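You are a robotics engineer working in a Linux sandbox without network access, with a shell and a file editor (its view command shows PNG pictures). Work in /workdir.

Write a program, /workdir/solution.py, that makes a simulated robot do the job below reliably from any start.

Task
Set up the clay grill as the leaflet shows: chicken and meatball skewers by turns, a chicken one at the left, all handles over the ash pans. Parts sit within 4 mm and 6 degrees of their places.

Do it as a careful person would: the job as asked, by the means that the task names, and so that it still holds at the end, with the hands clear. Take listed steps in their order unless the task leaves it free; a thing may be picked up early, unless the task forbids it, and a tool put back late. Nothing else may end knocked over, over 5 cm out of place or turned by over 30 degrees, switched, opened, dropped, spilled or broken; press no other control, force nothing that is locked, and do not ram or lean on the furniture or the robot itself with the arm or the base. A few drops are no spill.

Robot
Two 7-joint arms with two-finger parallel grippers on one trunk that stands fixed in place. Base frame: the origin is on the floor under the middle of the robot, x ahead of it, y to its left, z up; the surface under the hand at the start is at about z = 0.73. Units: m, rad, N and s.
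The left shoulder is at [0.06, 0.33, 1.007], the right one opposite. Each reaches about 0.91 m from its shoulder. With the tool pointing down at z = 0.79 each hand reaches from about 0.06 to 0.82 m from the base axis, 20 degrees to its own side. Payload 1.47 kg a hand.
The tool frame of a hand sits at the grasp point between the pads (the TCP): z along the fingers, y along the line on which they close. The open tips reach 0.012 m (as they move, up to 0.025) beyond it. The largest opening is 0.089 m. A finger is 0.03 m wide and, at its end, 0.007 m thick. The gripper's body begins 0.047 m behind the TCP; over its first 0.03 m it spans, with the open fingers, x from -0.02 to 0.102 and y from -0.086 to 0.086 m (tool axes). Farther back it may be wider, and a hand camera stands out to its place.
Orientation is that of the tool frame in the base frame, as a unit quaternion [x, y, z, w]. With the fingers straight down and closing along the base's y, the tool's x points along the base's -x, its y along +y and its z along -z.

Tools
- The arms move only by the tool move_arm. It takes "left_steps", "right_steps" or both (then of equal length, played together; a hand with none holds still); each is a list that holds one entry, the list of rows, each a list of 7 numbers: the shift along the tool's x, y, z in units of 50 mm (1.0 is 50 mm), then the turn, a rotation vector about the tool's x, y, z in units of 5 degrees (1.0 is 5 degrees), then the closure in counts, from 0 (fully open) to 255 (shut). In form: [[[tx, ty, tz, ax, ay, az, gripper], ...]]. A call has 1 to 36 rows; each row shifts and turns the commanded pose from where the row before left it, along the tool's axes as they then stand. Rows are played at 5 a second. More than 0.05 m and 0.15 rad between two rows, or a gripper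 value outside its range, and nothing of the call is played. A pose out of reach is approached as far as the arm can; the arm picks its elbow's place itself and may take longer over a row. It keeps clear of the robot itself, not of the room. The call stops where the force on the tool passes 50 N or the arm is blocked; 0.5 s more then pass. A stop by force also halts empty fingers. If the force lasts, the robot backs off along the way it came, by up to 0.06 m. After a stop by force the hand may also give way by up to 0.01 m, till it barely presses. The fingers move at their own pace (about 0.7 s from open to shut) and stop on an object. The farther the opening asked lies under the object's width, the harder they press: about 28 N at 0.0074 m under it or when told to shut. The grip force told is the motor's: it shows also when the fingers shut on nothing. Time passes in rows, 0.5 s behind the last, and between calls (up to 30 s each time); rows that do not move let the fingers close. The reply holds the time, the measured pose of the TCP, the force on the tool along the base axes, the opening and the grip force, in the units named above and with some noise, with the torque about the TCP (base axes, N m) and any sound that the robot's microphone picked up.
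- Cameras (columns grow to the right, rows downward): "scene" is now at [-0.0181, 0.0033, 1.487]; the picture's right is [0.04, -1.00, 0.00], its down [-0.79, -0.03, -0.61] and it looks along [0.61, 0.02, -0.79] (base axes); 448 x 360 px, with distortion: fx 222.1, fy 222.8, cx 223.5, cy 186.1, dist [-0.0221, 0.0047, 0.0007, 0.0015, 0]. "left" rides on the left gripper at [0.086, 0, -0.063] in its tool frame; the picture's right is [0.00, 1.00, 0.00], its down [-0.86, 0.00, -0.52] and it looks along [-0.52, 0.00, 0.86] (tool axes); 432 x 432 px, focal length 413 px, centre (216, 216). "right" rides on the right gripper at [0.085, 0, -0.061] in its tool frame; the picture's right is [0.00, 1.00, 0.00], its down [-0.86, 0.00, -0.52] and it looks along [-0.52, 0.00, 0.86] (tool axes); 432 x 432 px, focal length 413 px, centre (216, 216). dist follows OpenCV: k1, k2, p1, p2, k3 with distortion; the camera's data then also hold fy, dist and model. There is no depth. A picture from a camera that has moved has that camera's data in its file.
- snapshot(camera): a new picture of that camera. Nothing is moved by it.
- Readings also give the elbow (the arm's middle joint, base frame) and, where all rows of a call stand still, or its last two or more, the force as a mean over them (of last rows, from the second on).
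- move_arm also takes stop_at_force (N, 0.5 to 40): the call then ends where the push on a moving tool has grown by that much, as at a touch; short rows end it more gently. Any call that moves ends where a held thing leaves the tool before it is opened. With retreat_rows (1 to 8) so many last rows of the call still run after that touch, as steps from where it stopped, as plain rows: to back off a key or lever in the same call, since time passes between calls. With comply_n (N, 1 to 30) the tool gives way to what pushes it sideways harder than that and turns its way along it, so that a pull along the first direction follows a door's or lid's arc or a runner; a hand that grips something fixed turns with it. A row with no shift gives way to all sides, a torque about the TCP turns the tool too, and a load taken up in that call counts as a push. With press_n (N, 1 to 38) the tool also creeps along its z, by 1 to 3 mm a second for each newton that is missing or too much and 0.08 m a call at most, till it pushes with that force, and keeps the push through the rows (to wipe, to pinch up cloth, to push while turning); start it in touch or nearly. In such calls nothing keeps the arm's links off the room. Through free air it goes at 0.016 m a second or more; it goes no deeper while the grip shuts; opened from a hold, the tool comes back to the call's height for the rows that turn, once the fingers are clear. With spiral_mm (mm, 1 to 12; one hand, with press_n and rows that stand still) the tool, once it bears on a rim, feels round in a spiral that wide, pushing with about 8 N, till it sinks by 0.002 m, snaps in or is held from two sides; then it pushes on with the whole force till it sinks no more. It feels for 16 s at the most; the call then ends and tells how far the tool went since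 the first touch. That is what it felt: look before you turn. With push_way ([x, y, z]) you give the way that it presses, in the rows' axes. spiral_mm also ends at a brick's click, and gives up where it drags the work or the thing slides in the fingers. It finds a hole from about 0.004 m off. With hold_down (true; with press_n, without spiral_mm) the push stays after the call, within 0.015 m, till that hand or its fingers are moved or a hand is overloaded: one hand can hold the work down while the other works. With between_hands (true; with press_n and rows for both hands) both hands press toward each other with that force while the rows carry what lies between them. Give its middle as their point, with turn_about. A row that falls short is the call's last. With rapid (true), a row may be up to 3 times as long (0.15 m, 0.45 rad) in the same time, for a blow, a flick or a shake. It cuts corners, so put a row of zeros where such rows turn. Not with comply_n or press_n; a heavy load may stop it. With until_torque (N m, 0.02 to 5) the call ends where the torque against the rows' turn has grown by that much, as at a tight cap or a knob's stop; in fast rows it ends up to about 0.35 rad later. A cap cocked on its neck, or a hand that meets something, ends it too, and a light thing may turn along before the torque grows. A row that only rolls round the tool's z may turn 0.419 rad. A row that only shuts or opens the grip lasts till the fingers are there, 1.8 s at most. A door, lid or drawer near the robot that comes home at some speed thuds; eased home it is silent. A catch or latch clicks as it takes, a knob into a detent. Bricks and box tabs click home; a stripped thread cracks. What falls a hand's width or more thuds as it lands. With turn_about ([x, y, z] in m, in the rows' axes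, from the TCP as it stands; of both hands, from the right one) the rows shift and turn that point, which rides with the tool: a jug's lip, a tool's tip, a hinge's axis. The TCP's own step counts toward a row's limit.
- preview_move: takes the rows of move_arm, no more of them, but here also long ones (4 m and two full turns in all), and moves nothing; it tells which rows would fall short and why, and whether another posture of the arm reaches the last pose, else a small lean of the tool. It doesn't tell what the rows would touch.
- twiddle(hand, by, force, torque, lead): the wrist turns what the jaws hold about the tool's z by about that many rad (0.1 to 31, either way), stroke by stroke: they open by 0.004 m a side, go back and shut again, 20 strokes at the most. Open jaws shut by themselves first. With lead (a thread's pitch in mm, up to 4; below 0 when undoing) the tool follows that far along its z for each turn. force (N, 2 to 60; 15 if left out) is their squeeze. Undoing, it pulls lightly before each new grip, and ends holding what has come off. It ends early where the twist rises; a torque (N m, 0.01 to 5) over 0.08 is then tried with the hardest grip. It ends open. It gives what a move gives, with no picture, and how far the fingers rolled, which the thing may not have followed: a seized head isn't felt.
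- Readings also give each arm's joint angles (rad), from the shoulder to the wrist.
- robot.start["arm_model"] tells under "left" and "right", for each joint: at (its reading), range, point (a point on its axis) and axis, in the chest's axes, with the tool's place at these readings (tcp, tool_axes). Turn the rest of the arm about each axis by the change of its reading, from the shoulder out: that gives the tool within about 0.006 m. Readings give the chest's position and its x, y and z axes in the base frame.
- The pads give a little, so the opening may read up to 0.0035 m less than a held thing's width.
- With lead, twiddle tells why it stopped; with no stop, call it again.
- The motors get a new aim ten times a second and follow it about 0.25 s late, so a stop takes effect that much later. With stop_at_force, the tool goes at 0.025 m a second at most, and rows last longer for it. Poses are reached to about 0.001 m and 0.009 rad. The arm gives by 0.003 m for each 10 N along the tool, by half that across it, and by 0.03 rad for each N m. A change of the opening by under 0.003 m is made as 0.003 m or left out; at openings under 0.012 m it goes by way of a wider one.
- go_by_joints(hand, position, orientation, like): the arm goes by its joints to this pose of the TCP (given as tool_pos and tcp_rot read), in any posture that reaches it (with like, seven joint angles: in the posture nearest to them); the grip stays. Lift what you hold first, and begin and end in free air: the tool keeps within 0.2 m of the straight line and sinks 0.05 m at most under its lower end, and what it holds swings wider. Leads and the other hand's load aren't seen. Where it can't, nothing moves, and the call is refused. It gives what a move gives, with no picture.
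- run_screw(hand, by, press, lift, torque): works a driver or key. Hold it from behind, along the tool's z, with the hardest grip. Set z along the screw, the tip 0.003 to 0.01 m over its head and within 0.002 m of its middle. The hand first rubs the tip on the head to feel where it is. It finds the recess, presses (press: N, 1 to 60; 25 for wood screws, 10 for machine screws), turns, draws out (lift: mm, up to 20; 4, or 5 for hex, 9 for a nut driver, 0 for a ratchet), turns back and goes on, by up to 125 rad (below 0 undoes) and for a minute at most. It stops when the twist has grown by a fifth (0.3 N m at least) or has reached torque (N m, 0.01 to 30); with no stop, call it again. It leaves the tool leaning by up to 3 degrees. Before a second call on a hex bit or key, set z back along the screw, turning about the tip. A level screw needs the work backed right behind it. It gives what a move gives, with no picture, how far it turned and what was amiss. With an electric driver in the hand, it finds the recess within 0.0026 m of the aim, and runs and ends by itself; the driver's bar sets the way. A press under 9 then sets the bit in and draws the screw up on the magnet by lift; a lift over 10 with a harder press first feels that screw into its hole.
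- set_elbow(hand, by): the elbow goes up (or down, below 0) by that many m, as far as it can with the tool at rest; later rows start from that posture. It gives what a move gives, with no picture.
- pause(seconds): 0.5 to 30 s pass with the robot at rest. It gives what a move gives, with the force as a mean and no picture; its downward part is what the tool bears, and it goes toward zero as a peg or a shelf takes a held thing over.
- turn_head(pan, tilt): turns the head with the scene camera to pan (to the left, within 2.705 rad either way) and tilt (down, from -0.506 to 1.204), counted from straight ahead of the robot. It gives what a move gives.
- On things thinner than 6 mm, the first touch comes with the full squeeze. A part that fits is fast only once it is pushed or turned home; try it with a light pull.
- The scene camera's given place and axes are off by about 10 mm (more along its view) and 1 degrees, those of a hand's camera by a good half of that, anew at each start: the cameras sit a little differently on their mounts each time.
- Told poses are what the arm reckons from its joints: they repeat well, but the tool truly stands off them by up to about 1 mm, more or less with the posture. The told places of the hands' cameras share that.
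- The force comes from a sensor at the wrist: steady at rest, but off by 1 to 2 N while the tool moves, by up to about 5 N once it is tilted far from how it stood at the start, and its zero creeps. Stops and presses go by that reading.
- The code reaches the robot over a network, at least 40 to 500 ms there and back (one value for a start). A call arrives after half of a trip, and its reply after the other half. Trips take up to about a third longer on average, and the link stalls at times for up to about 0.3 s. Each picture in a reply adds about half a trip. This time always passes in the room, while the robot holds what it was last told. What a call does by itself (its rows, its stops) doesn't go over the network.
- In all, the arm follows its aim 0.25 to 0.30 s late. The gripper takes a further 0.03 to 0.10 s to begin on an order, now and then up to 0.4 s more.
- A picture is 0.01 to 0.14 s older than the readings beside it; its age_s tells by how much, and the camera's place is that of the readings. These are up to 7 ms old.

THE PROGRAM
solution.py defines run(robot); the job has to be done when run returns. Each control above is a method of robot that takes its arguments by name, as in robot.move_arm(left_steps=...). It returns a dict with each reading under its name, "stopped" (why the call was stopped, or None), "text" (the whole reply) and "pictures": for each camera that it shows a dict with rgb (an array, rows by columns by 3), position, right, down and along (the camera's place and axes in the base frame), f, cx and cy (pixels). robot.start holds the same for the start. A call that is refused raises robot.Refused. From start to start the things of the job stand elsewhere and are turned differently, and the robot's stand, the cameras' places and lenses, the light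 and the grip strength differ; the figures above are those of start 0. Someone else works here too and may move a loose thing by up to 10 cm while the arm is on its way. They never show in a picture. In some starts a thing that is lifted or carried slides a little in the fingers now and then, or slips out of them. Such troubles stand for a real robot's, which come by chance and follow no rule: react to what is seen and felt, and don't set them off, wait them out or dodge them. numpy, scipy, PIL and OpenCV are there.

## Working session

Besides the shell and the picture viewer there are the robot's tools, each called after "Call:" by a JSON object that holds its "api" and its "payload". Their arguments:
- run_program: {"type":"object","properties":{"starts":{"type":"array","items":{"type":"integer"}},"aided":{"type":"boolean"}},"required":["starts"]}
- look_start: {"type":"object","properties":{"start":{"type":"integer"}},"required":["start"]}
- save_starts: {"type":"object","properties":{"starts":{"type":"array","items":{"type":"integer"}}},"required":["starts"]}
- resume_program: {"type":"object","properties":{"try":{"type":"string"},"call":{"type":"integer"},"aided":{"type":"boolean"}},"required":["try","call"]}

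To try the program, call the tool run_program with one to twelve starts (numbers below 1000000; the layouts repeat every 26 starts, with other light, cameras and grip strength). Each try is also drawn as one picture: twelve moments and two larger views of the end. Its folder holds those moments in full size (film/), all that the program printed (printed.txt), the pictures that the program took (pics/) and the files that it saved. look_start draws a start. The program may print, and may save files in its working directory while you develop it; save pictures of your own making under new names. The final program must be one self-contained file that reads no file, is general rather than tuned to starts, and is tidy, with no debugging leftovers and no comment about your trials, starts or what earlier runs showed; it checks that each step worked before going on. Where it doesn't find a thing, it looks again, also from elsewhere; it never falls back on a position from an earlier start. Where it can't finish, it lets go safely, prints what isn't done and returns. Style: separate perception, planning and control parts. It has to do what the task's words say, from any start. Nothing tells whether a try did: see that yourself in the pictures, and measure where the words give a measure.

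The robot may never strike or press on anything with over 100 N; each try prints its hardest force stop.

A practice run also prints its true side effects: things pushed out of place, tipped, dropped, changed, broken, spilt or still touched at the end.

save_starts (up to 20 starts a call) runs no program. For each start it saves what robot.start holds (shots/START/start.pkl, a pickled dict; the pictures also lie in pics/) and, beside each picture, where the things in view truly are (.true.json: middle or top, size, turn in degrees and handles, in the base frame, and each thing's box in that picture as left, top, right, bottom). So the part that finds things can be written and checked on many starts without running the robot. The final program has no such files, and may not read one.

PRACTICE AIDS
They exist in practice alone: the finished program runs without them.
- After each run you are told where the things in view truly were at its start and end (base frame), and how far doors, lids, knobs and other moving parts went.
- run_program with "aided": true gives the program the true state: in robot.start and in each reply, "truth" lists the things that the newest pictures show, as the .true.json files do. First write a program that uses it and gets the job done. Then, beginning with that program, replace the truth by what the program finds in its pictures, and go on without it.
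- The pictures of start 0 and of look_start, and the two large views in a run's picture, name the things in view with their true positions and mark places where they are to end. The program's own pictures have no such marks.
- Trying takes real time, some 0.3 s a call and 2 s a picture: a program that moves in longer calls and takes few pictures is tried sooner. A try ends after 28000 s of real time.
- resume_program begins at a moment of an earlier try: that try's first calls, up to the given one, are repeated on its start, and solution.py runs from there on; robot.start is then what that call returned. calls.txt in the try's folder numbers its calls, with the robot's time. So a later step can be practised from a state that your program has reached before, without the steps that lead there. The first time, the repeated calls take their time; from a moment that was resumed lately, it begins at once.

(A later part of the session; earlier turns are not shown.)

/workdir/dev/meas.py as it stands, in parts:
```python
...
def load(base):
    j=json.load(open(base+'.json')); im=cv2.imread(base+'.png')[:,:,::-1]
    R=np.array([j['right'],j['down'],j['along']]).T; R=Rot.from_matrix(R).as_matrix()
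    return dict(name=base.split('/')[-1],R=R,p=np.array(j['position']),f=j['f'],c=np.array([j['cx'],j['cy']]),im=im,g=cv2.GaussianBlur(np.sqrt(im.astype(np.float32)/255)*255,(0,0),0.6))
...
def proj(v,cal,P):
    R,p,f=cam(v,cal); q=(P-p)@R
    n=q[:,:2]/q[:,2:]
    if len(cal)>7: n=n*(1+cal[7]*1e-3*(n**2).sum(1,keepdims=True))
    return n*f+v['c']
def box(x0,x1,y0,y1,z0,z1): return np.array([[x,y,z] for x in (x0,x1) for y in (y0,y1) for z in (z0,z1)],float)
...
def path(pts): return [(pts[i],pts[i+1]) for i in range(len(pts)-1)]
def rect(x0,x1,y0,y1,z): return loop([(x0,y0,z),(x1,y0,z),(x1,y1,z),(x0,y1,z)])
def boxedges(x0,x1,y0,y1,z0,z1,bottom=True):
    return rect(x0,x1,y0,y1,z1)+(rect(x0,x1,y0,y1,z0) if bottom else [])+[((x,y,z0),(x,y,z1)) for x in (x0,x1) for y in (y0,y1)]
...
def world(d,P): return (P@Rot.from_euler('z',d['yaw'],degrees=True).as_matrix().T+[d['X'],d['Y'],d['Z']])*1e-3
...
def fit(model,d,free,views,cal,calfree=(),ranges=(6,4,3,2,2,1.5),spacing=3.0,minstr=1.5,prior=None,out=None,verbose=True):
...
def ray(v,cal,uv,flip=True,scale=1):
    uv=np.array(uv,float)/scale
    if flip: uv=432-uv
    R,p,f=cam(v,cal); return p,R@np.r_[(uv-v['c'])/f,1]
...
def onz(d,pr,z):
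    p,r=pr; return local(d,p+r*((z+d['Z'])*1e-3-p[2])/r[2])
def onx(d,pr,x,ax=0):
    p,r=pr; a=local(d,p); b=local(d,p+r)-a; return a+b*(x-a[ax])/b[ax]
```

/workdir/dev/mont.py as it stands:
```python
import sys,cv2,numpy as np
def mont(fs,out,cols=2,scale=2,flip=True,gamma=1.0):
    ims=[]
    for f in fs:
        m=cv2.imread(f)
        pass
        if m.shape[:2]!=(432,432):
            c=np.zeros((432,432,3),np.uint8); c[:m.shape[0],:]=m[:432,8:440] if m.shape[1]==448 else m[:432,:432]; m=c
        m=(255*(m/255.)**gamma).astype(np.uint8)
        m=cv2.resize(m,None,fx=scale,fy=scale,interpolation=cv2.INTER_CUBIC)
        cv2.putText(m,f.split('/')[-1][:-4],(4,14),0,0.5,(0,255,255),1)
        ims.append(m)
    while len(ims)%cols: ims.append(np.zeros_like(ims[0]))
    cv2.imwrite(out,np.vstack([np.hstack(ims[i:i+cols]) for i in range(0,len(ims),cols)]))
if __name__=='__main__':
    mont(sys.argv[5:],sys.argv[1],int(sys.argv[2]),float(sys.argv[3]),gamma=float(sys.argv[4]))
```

View /workdir/tmp/a.png

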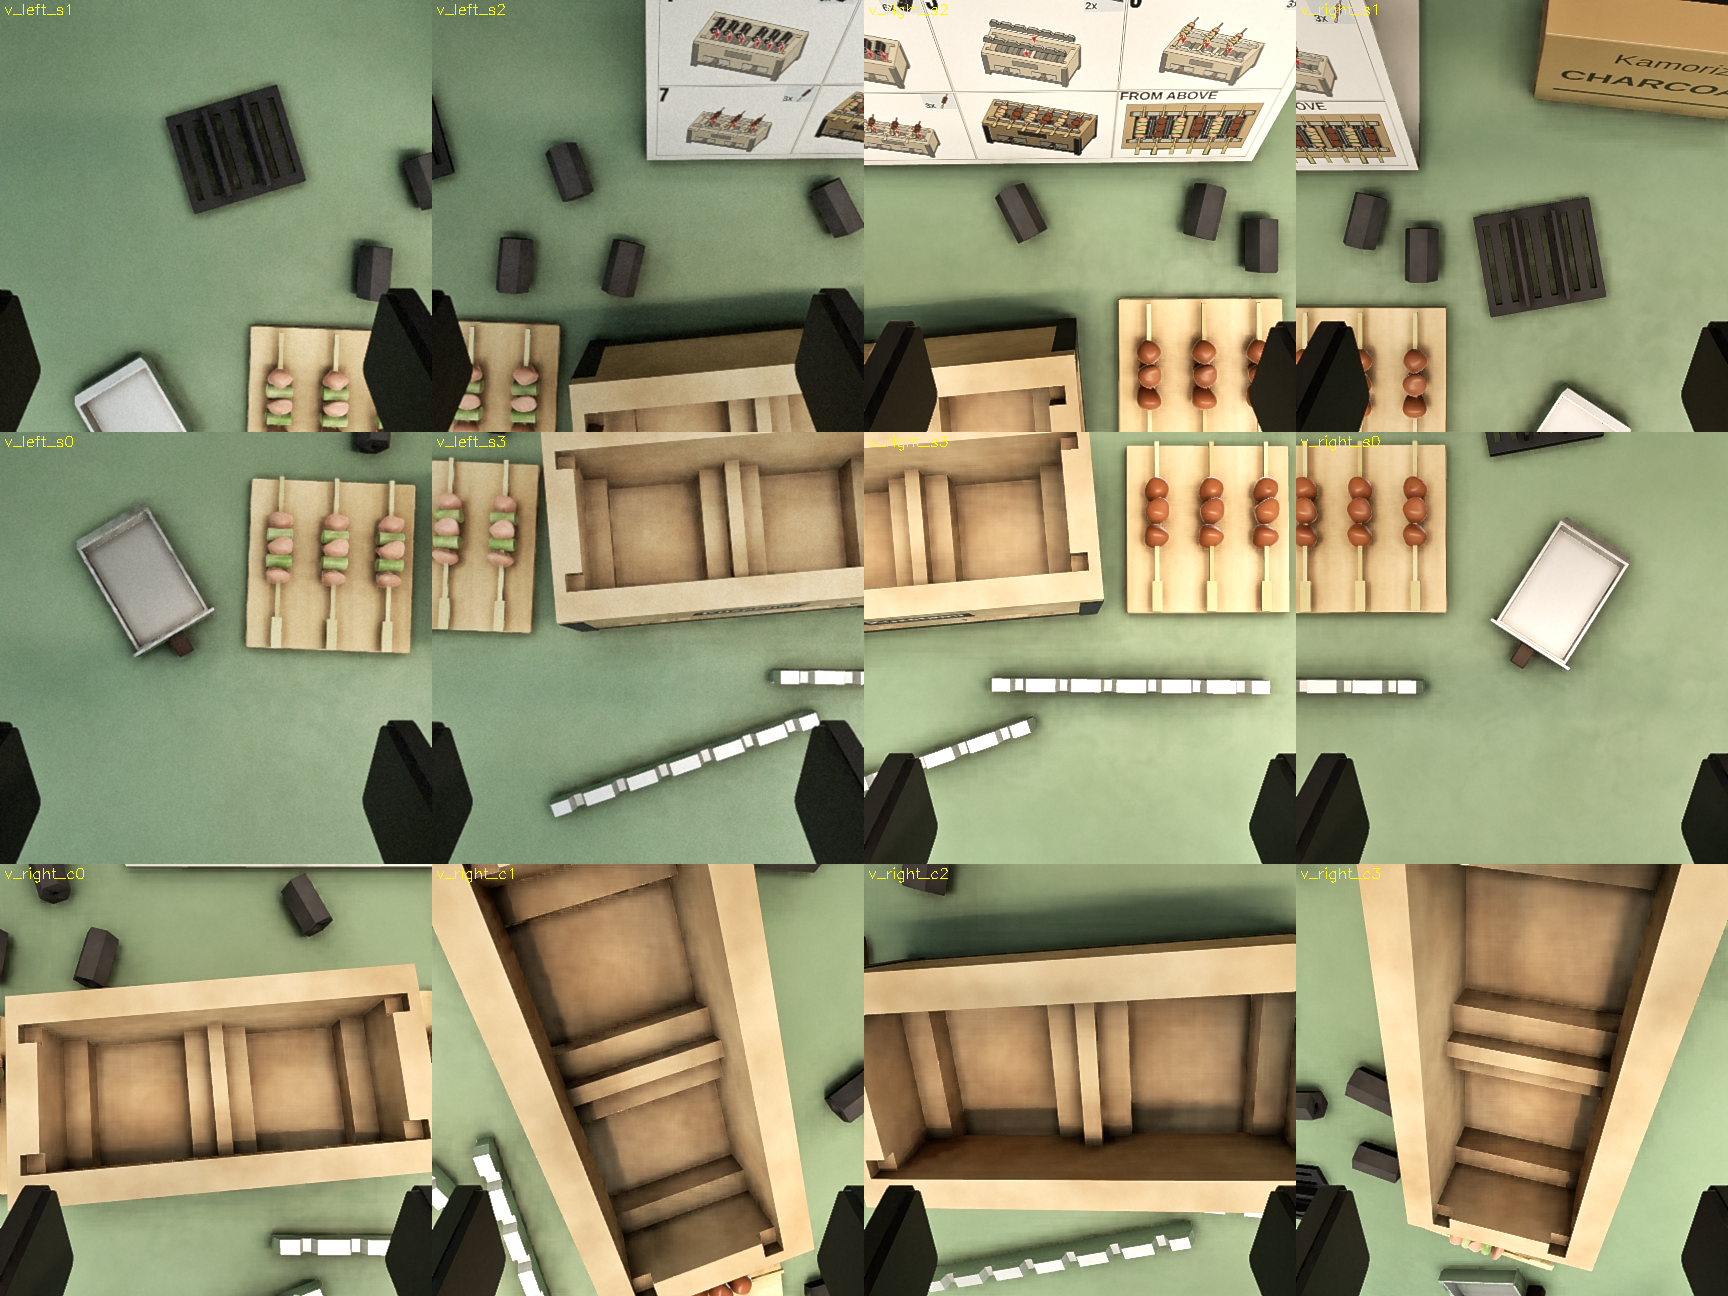

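```bash
cd /workdir/dev; cat > m5.py <<'EOF'
from meas import *
import meas
def ld(b):
    v=load(b); v['g']=cv2.GaussianBlur(v['im'].astype(np.float32),(0,0),0.6); return v
R='../runs/004_start0/v_'
V={n:ld(R+n) for n in 'g_top g_30 g_side g_side2 g_front rail_close rail_30 rail_top pan_30 pan_top pan_side coal grate_30 grate_top grate_side chick_30 chick_top'.split()}
for n in 'chick_down chick_side rail_end leaf behind'.split(): V[n]=ld('../runs/005_start0/v_'+n)
for n in 'left_s0 left_s1 left_s2 left_s3'.split(): V[n]=ld('../runs/006_start0/v_'+n)
cal=[-.2,-.2,-4.2,3,1.2,1,0]
def pan(d):
    g=type('o',(),d)
    E=boxedges(g.f0,0,-g.fw,g.fw,g.fb,g.fh,False)+boxedges(g.k0,g.f0,-g.kw,g.kw,g.kz0,g.kz1,False)
    E+=rect(g.i0,g.i1,-g.iw,g.iw,g.h)+path([(0,g.w,g.h),(g.n0,g.w,g.h),(g.n0,-g.w,g.h),(0,-g.w,g.h)])
    E+=path([(g.n0,g.w,g.h),(g.n1,g.nw,g.nz),(g.n1,-g.nw,g.nz),(g.n0,-g.w,g.h)])+[((0,s*g.w,0),(g.n0,s*g.w,0)) for s in(-1,1)]
    E+=rect(g.i0,g.i1,-g.iw,g.iw,g.iz)
    S=[box(g.f0,0,-g.fw,g.fw,g.fb,g.fh),box(g.k0,g.f0,-g.kw,g.kw,g.kz0,g.kz1),box(0,g.n0,g.iw,g.w,0,g.h),box(0,g.n0,-g.w,-g.iw,0,g.h),box(g.i1,g.n0,-g.w,g.w,0,g.h),box(0,g.n0,-g.w,g.w,0,g.iz)]
    M=Rot.from_euler('y',g.pitch,degrees=True).as_matrix(); f=lambda P:np.array(P,float)@M.T+[-49,0,g.lift]
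    return f(E),[f(s) for s in S]
d=dict(X=571.5,Y=505.6,Z=730,yaw=-20.6,pitch=1.4,lift=3,f0=-3,fw=45,fb=-3,fh=21.5,k0=-25,kw=8,kz0=1,kz1=17,i0=3,i1=115.5,iw=37,h=17.5,w=40,n0=118.5,n1=126,nw=37,nz=15,iz=2.5)
vs=[V[k] for k in 'pan_top pan_side pan_30 left_s0'.split()]
d,_=fit(pan,d,[k for k in d if k not in('Z','lift')],vs,cal,ranges=(3,2,2,1.5),spacing=2)
def grate(d):
    g=type('o',(),d)
    E=rect(-g.a,g.a,-g.b,g.b,g.h)+rect(-g.a0,g.a0,-g.b0,g.b0,0); S=[np.vstack([box(-g.a,g.a,-g.b,g.b,g.h,g.h),box(-g.a0,g.a0,-g.b0,g.b0,0,0)])]
    for s in(-1,1):
        E+=boxedges(-g.ra,g.ra,s*g.r0,s*g.r1,g.h,g.rh,False); S+=[box(-g.ra,g.ra,s*g.r0,s*g.r1,0,g.rh)]
        for c in (g.c0,g.c1,g.c2): E+=rect(-g.sa,g.sa,s*c-g.sw,s*c+g.sw,g.h)
    return E,S
d=dict(X=762.8,Y=501.4,Z=730,yaw=-6.4,a=51.5,b=59.5,a0=51,b0=59,h=6,ra=45,r0=17.5,r1=22.5,rh=20,c0=9,c1=31,c2=49,sa=40,sw=3)
vs=[V[k] for k in 'grate_30 grate_top grate_side pan_top left_s1'.split()]
d,_=fit(grate,d,[k for k in d if k not in('Z',)],vs,cal,ranges=(3,3,2,2,1.5),spacing=2)
def sk(d):
    g=type('o',(),d)
    E=boxedges(g.x0,g.x1,-g.w,g.w,g.z0,g.z1)+[((a,s*g.s,z),(b,s*g.s,z)) for z in(g.z0,g.z1) for s in(-1,1) for a,b in((g.x1,-25),(55,g.x2))]+[((g.x2,-g.s,g.z1),(g.x2,g.s,g.z1))]
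    return E,[box(g.x0,g.x1,-g.w,g.w,g.z0,g.z1),box(g.x0,g.x2,-g.s,g.s,g.z0,g.z1),box(-20,50,-10,10,9,27)]
d=dict(X=614,Y=376,Z=730,yaw=0,x0=-84,x1=-54,w=5,z0=15.5,z1=19.5,s=2,x2=84)
vs=[V[k] for k in 'chick_30 g_side pan_top pan_30 chick_side chick_down'.split()]
d,_=fit(sk,d,[k for k in d if k not in('Z','X')],vs,cal,ranges=(4,3,2,2,1.5),spacing=1.5)
rl=dict(X=419.1,Y=171.6,Z=730,yaw=-17.37)
P=lambda n,u,v,s=1,fl=False: ray(V[n],cal,(u,v),flip=fl,scale=s)
k=70/310
print('rail end',[onx(rl,P('rail_end',175+u*k,165+v*k),y,1).round(1) for u,v,y in((80,203,135.3),(233,203,135.3),(85,120,140),(233,120,140),(90,55,137),(228,55,137))])
print('rail side',[onx(rl,P('rail_close',35+u*80/450,175+v*80/450,1,True),-6).round(1) for u,v in((73,233),(108,378),(115,135))])
print('leaflet',[ (onz(dict(X=0,Y=0,Z=730,yaw=0),P('g_30',u,v,2,True),0)).round(0) for u,v in((1521-864,1078-864),(965-864,1064-864))],onz(dict(X=0,Y=0,Z=730,yaw=0),P('coal',1665-1210,190,1.4,True),0))
EOF
python3 m5.py
cat > col.py <<'EOF'
from meas import *
import glob
res={}
for s in (0,1,3,5,6,8,10):
  for side in('left','right'):
    vs=[load(f'../runs/006_start{s}/v_{side}_s{i}') for i in range(4)]
    L=[np.log(cv2.GaussianBlur(v['im'].astype(np.float32),(0,0),1.2)+4) for v in vs]
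    F=[np.stack([l[...,0]-l[...,1],l[...,2]-l[...,1],l.mean(2)],-1) for l in L]
    A=np.concatenate([f.reshape(-1,3) for f in F]); t=np.median(A[(A[:,0]<-0.05)&(A[:,2]>4)],0); 
    print(s,side[0],t.round(2),[np.median(f[(f[...,0]<-.05)&(f[...,2]>4)],0).round(2)[[0,2]].tolist() for f in F])
    for i,(v,f) in enumerate(zip(vs,F)):
        for th in json.load(open(f'../runs/006_start{s}/v_{side}_s{i}.json'))['truth']:
            d=dict(X=th['centre'][0]*1e3,Y=th['centre'][1]*1e3,Z=730,yaw=th['yaw']+90)
            for nm,p in {'clay grill':[('rim',(64,0,115)),('rim',(-64,60,115))],'ash pan':[('pan',(10,0,3)),('knob',(-64,0,21))],'fire grate':[('grate',(0,0,6))],'charcoal stick':[('coal',(0,0,28))],'skewer rail':[('rail',(0,0,22))],'chicken skewer':[('chicken',(14,0,26)),('leek',(0,0,24))],'meatball skewer':[('meat',(14,4,26))],'serving board':[('board',(0,27,8))]}.get(th['name'],[]):
                uv=proj(v,np.zeros(7),world(d,np.array([p],float)))[0]
                if (uv>10).all() and (uv<420).all() and not (uv[1]>280 and abs(uv[0]-216)>110):
                    w=f[int(uv[1])-3:int(uv[1])+4,int(uv[0])-3:int(uv[0])+4].reshape(-1,3); res.setdefault(nm,[]).append(np.median(w,0)-t)
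for k,v in res.items(): print(k,len(v),np.percentile(v,[5,50,95],axis=0).T.round(2).tolist())
EOF
python3 col.py; cd ..; python3 dev/mont.py tmp/a.png 6 0.7 1 runs/006_start{0,1,3,5,6,10}/v_left_s2.png runs/006_start{0,1,3,5,6,10}/v_right_s2.png runs/006_start{0,1,3,5,6,10}/v_right_s1.png
```

```text
n 2681 med 0.22 {'X': 571.39, 'Y': 505.66, 'yaw': -20.61, 'pitch': -0.08, 'f0': -2.66, 'fw': 44.68, 'fb': -2.77, 'fh': 21.43, 'k0': -25.13, 'kw': 7.84, 'kz0': 1.65, 'kz1': 17.85, 'i0': 3.04, 'i1': 115.51, 'iw': 37.12, 'h': 15.55, 'w': 40.08, 'n0': 118.46, 'n1': 125.76, 'nw': 36.63, 'nz': 13.0, 'iz': 0.48} [-0.2 -0.2 -4.2  3.   1.2  1.   0. ]
n 4661 med 0.234 {'X': 762.78, 'Y': 501.38, 'yaw': -6.43, 'a': 51.42, 'b': 59.57, 'a0': 51.26, 'b0': 59.68, 'h': 6.26, 'ra': 44.87, 'r0': 17.65, 'r1': 22.6, 'rh': 19.26, 'c0': 8.54, 'c1': 31.79, 'c2': 48.8, 'sa': 40.24, 'sw': 3.12} [-0.2 -0.2 -4.2  3.   1.2  1.   0. ]
n 1237 med 0.177 {'Y': 375.96, 'yaw': 0.14, 'x0': -83.93, 'x1': -54.24, 'w': 5.08, 'z0': 19.13, 'z1': 19.13, 's': 2.16, 'x2': 84.1} [-0.2 -0.2 -4.2  3.   1.2  1.   0. ]
rail end [array([ -5.5, 135.3,  11.2]), array([  6.6, 135.3,  11.1]), array([ -5.1, 140. ,   6.4]), array([  6.5, 140. ,   6.3]), array([ -5. , 137. ,  -1.7]), array([  6.2, 137. ,  -1.9])]
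rail side [array([ -6. , 139.4,  13.7]), array([ -6. , 139.9,   0.7]), array([ -6. , 134.6,  21.8])]
leaflet [array([843., -76.,   0.]), array([856., 293.,   0.])] [855.2549 342.8842   0.    ]
0 l [-0.13 -0.28  4.77] [[-0.14000000059604645, 4.820000171661377], [-0.15000000596046448, 4.75], [-0.11999999731779099, 4.710000038146973], [-0.10999999940395355, 4.78000020980835]]
0 r [-0.15 -0.24  4.86] [[-0.14000000059604645, 4.909999847412109], [-0.15000000596046448, 4.820000171661377], [-0.1599999964237213, 4.78000020980835], [-0.15000000596046448, 4.909999847412109]]
1 l [-0.19 -0.24  4.79] [[-0.1899999976158142, 4.860000133514404], [-0.20000000298023224, 4.679999828338623], [-0.18000000715255737, 4.769999980926514], [-0.18000000715255737, 4.820000171661377]]
1 r [-0.12 -0.26  4.94] [[-0.10999999940395355, 5.03000020980835], [-0.11999999731779099, 4.96999979019165], [-0.12999999523162842, 4.849999904632568], [-0.11999999731779099, 4.760000228881836]]
3 l [-0.14 -0.28  4.74] [[-0.14000000059604645, 4.880000114440918], [-0.1599999964237213, 4.670000076293945], [-0.10999999940395355, 4.579999923706055], [-0.11999999731779099, 4.769999980926514]]
3 r [-0.1  -0.3   4.69] [[-0.09000000357627869, 4.739999771118164], [-0.10000000149011612, 4.690000057220459], [-0.10000000149011612, 4.619999885559082], [-0.10000000149011612, 4.659999847412109]]
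5 l [-0.11 -0.28  4.84] [[-0.11999999731779099, 4.849999904632568], [-0.12999999523162842, 4.789999961853027], [-0.10999999940395355, 4.800000190734863], [-0.10000000149011612, 4.940000057220459]]
5 r [-0.12 -0.3   4.79] [[-0.10999999940395355, 4.900000095367432], [-0.11999999731779099, 4.78000020980835], [-0.11999999731779099, 4.71999979019165], [-0.11999999731779099, 4.739999771118164]]
6 l [-0.17 -0.23  4.88] [[-0.17000000178813934, 4.869999885559082], [-0.1899999976158142, 4.840000152587891], [-0.15000000596046448, 4.760000228881836], [-0.15000000596046448, 4.960000038146973]]
6 r [-0.09 -0.25  4.88] [[-0.09000000357627869, 4.869999885559082], [-0.09000000357627869, 4.889999866485596], [-0.10000000149011612, 4.849999904632568], [-0.10000000149011612, 4.960000038146973]]
8 l [-0.15 -0.24  4.89] [[-0.15000000596046448, 4.920000076293945], [-0.1599999964237213, 4.889999866485596], [-0.15000000596046448, 4.769999980926514], [-0.12999999523162842, 4.96999979019165]]
8 r [-0.08 -0.27  5.07] [[-0.07999999821186066, 5.090000152587891], [-0.07999999821186066, 4.989999771118164], [-0.07999999821186066, 5.019999980926514], [-0.07999999821186066, 5.159999847412109]]
10 l [-0.14 -0.24  4.8 ] [[-0.15000000596046448, 4.869999885559082], [-0.18000000715255737, 4.78000020980835], [-0.12999999523162842, 4.860000133514404], [-0.12999999523162842, 4.760000228881836]]
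10 r [-0.09 -0.26  4.93] [[-0.09000000357627869, 5.039999961853027], [-0.09000000357627869, 4.929999828338623], [-0.10000000149011612, 4.789999961853027], [-0.09000000357627869, 4.900000095367432]]
pan 18 [[0.12, 0.15, 0.18], [0.17, 0.21, 0.24], [0.06, 0.41, 0.61]]
knob 14 [[0.31, 0.38, 0.45], [-0.02, 0.03, 0.05], [-1.09, -0.93, -0.65]]
chicken 36 [[0.13, 0.34, 0.4], [-0.19, 0.06, 0.11], [0.08, 0.34, 0.41]]
leek 36 [[0.02, 0.09, 0.38], [-0.33, -0.21, 0.01], [-0.14, 0.09, 0.28]]
grate 15 [[0.05, 0.17, 0.2], [-0.06, 0.16, 0.21], [-1.36, -1.12, -0.84]]
coal 61 [[0.17, 0.2, 0.22], [0.15, 0.18, 0.21], [-0.85, -0.7, -0.5]]
rim 7 [[0.22, 0.23, 0.26], [0.02, 0.04, 0.07], [0.33, 0.4, 0.44]]
rail 15 [[0.05, 0.14, 0.16], [0.07, 0.22, 0.24], [-0.25, 0.58, 0.63]]
meat 24 [[0.38, 0.65, 0.75], [-0.37, -0.21, -0.05], [-0.86, -0.28, 0.03]]
```

View /workdir/tmp/a.png

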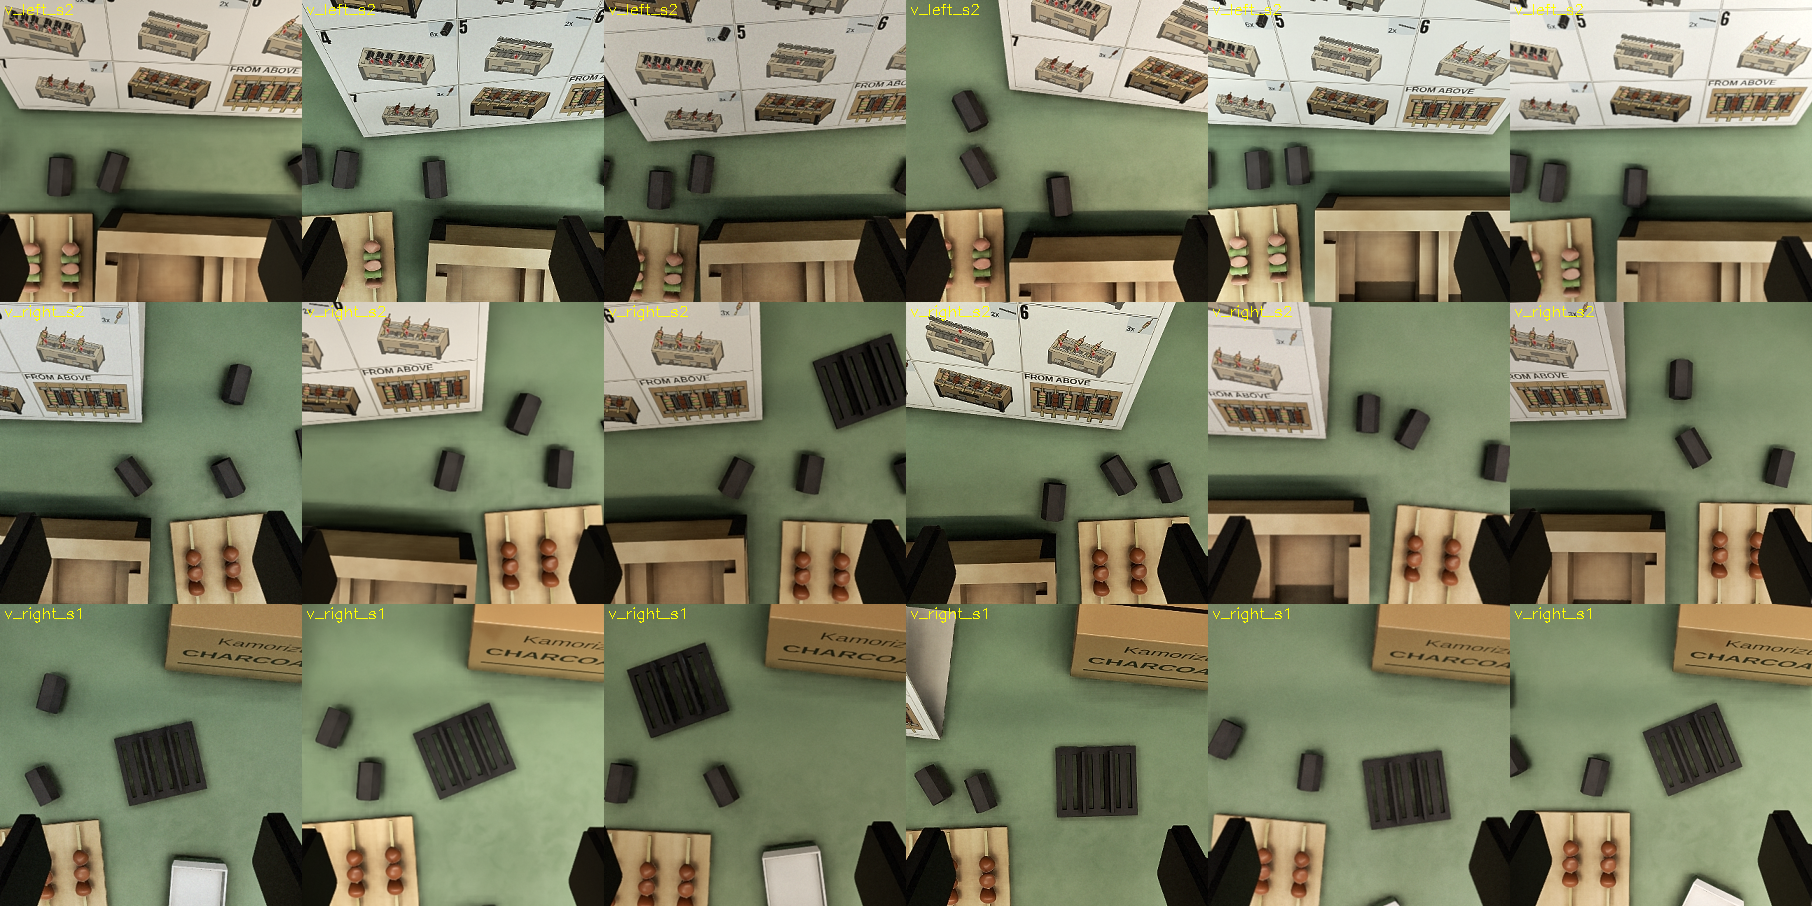

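```bash
cd /workdir && ls -la . dev runs shots | head -100 && cat dev/probe_base.py
```

```text
.:
total 44
drwxr-xr-x  8 agent agent 4096 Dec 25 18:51 .
drwxr-xr-x 22 root  root  4096 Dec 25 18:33 ..
drwxr-xr-x  2 agent agent 4096 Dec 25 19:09 dev
drwxr-xr-x  2 agent agent 4096 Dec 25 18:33 pics
drwxr-xr-x 13 agent agent 4096 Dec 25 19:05 runs
drwxr-xr-x 15 agent agent 4096 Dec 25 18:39 shots
-rw-r--r--  1 agent agent 4524 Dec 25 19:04 solution.py
drwxr-xr-x  3 agent agent 4096 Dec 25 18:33 start0
drwxr-xr-x  2 agent agent 4096 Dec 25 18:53 tmp

dev:
total 56
drwxr-xr-x 2 agent agent 4096 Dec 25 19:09 .
drwxr-xr-x 8 agent agent 4096 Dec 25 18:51 ..
-rw-r--r-- 1 agent agent  860 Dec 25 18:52 cal0.pkl
-rw-r--r-- 1 agent agent 1550 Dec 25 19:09 col.py
-rw-r--r-- 1 agent agent  482 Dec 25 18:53 crop.py
-rw-r--r-- 1 agent agent 1311 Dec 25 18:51 m1.py
-rw-r--r-- 1 agent agent 3140 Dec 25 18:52 m2.py
-rw-r--r-- 1 agent agent 4094 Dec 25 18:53 m3.py
-rw-r--r-- 1 agent agent 1615 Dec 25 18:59 m4.py
-rw-r--r-- 1 agent agent 3467 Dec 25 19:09 m5.py
-rw-r--r-- 1 agent agent 5885 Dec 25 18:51 meas.py
-rw-r--r-- 1 agent agent  790 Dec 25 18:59 mont.py
-rw-r--r-- 1 agent agent 3010 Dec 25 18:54 probe_base.py

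runs:
total 52
drwxr-xr-x 13 agent agent 4096 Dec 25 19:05 .
drwxr-xr-x  8 agent agent 4096 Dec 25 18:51 ..
drwxr-xr-x  3 agent agent 4096 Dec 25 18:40 002_start1
drwxr-xr-x  4 agent agent 4096 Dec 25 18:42 003_start0
drwxr-xr-x  4 agent agent 4096 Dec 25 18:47 004_start0
drwxr-xr-x  4 agent agent 4096 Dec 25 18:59 005_start0
drwxr-xr-x  4 agent agent 4096 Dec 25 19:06 006_start0
drwxr-xr-x  4 agent agent 4096 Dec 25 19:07 006_start1
drwxr-xr-x  4 agent agent 4096 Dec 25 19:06 006_start10
drwxr-xr-x  4 agent agent 4096 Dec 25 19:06 006_start3
drwxr-xr-x  4 agent agent 4096 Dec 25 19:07 006_start5
drwxr-xr-x  4 agent agent 4096 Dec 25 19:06 006_start6
drwxr-xr-x  4 agent agent 4096 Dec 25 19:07 006_start8

shots:
total 60
drwxr-xr-x 15 agent agent 4096 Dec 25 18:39 .
drwxr-xr-x  8 agent agent 4096 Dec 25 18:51 ..
drwxr-xr-x  3 agent agent 4096 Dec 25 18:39 0
drwxr-xr-x  3 agent agent 4096 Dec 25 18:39 1
drwxr-xr-x  3 agent agent 4096 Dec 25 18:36 10
drwxr-xr-x  3 agent agent 4096 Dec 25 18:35 11
drwxr-xr-x  3 agent agent 4096 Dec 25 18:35 12
drwxr-xr-x  3 agent agent 4096 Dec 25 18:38 2
drwxr-xr-x  3 agent agent 4096 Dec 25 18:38 3
drwxr-xr-x  3 agent agent 4096 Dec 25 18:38 4
drwxr-xr-x  3 agent agent 4096 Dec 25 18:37 5
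drwxr-xr-x  3 agent agent 4096 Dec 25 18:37 6
drwxr-xr-x  3 agent agent 4096 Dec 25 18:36 7
drwxr-xr-x  3 agent agent 4096 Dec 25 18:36 8
drwxr-xr-x  3 agent agent 4096 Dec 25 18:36 9
import numpy as np, os, sys, time, json, cv2
from scipy.spatial.transform import Rotation as Rot
np.set_printoptions(precision=4,suppress=True,linewidth=200)
FLIP = np.diag([1., -1, -1])
def Rz(a): return Rot.from_euler('z', a, degrees=True).as_matrix()
def Ry(a): return Rot.from_euler('y', a, degrees=True).as_matrix()
def Rx(a): return Rot.from_euler('x', a, degrees=True).as_matrix()
def O(yaw=0, tilt=0, roll=0): return Rz(yaw) @ Ry(-tilt) @ FLIP @ Rz(roll)
class Arm:
    def __init__(s, robot, side, st):
        s.robot, s.side, s.st = robot, side, st
        s.grip = 0
    @property
    def p(s): return np.array(s.st['r'][s.side + '_tool_pos'])
    @property
    def R(s): return Rot.from_quat(s.st['r'][s.side + '_tcp_rot']).as_matrix()
    def rows(s, p, R, step=0.045, turn=0.13, grip=None):
        p0, R0 = s.p, s.R
        rv = Rot.from_matrix(R0.T @ R).as_rotvec()
        n = int(max(1, np.ceil(np.linalg.norm(np.array(p) - p0) / step), np.ceil(np.linalg.norm(rv) / turn)))
        out = []
        Rc = R0
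        if grip is not None: s.grip = grip
        for i in range(n):
            d = Rc.T @ (np.array(p) - p0) / n
            out.append([*(d / 0.05), *(np.degrees(rv / n) / 5), s.grip])
            Rc = Rc @ Rot.from_rotvec(rv / n).as_matrix()
        return [[float(x) for x in r] for r in out]
    def raw(s, rows, **kw):
        s.st['r'] = s.robot.move_arm(**{s.side + '_steps': [rows]}, **kw); return s.st['r']
    def go(s, p, R=None, step=0.045, grip=None, quiet=False, **kw):
        R = s.R if R is None else R
        rows = s.rows(p, R, step=step, grip=grip)
        for i in range(0, len(rows), 36): s.raw(rows[i:i + 36], **kw)
        r = s.st['r']
        if not quiet: print(s.side[0], np.round(p, 3), 'err', ((s.p - p)*1e3).round(1), (Rot.from_matrix(s.R @ R.T).as_rotvec()*1e3).round(0), r['stopped'], r['time'], r[s.side+'_joint angles'])
        return r
    def flip(s):
        sg = -1 if s.side == 'left' else 1
        s.raw([[0,0,0,0,0,sg*36/8,0]]*8)
    def snap(s, name):
        r = s.robot.snapshot(camera=s.side)
        pic = r['pictures'][s.side]
        cv2.imwrite(f'v_{name}.png', pic['rgb'][:, :, ::-1])
        json.dump({k: (np.array(v).tolist()) for k, v in pic.items() if k != 'rgb'} | {'truth': r.get('truth'), 'tool': [s.p.tolist(), s.R.tolist()], 'other': {k: v for k, v in s.st['r'].items() if 'tool_pos' in k or 'tcp_rot' in k or 'width' in k}}, open(f'v_{name}.json', 'w'))
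        Rc = np.array([pic['right'], pic['down'], pic['along']]).T
        print('  mount', name, (s.R.T @ (pic['position'] - s.p) * 1e3).round(1), s.R.T @ pic['along'])
        return r
    def shot(s, name, target, dist, yaw, tilt, roll=0):
        R = O(yaw, tilt, roll)
        p = np.array(target) - dist * R @ np.array([-0.517, 0, 0.856]) - R @ np.array([0.086, 0, -0.063])
        s.go([p[0], p[1], s.p[2]] if p[2] < s.p[2] else [s.p[0], s.p[1], p[2]], R, quiet=True)
        s.go(p, R)
        s.st['r'] = s.robot.pause(seconds=0.5)
        s.snap(name)
```

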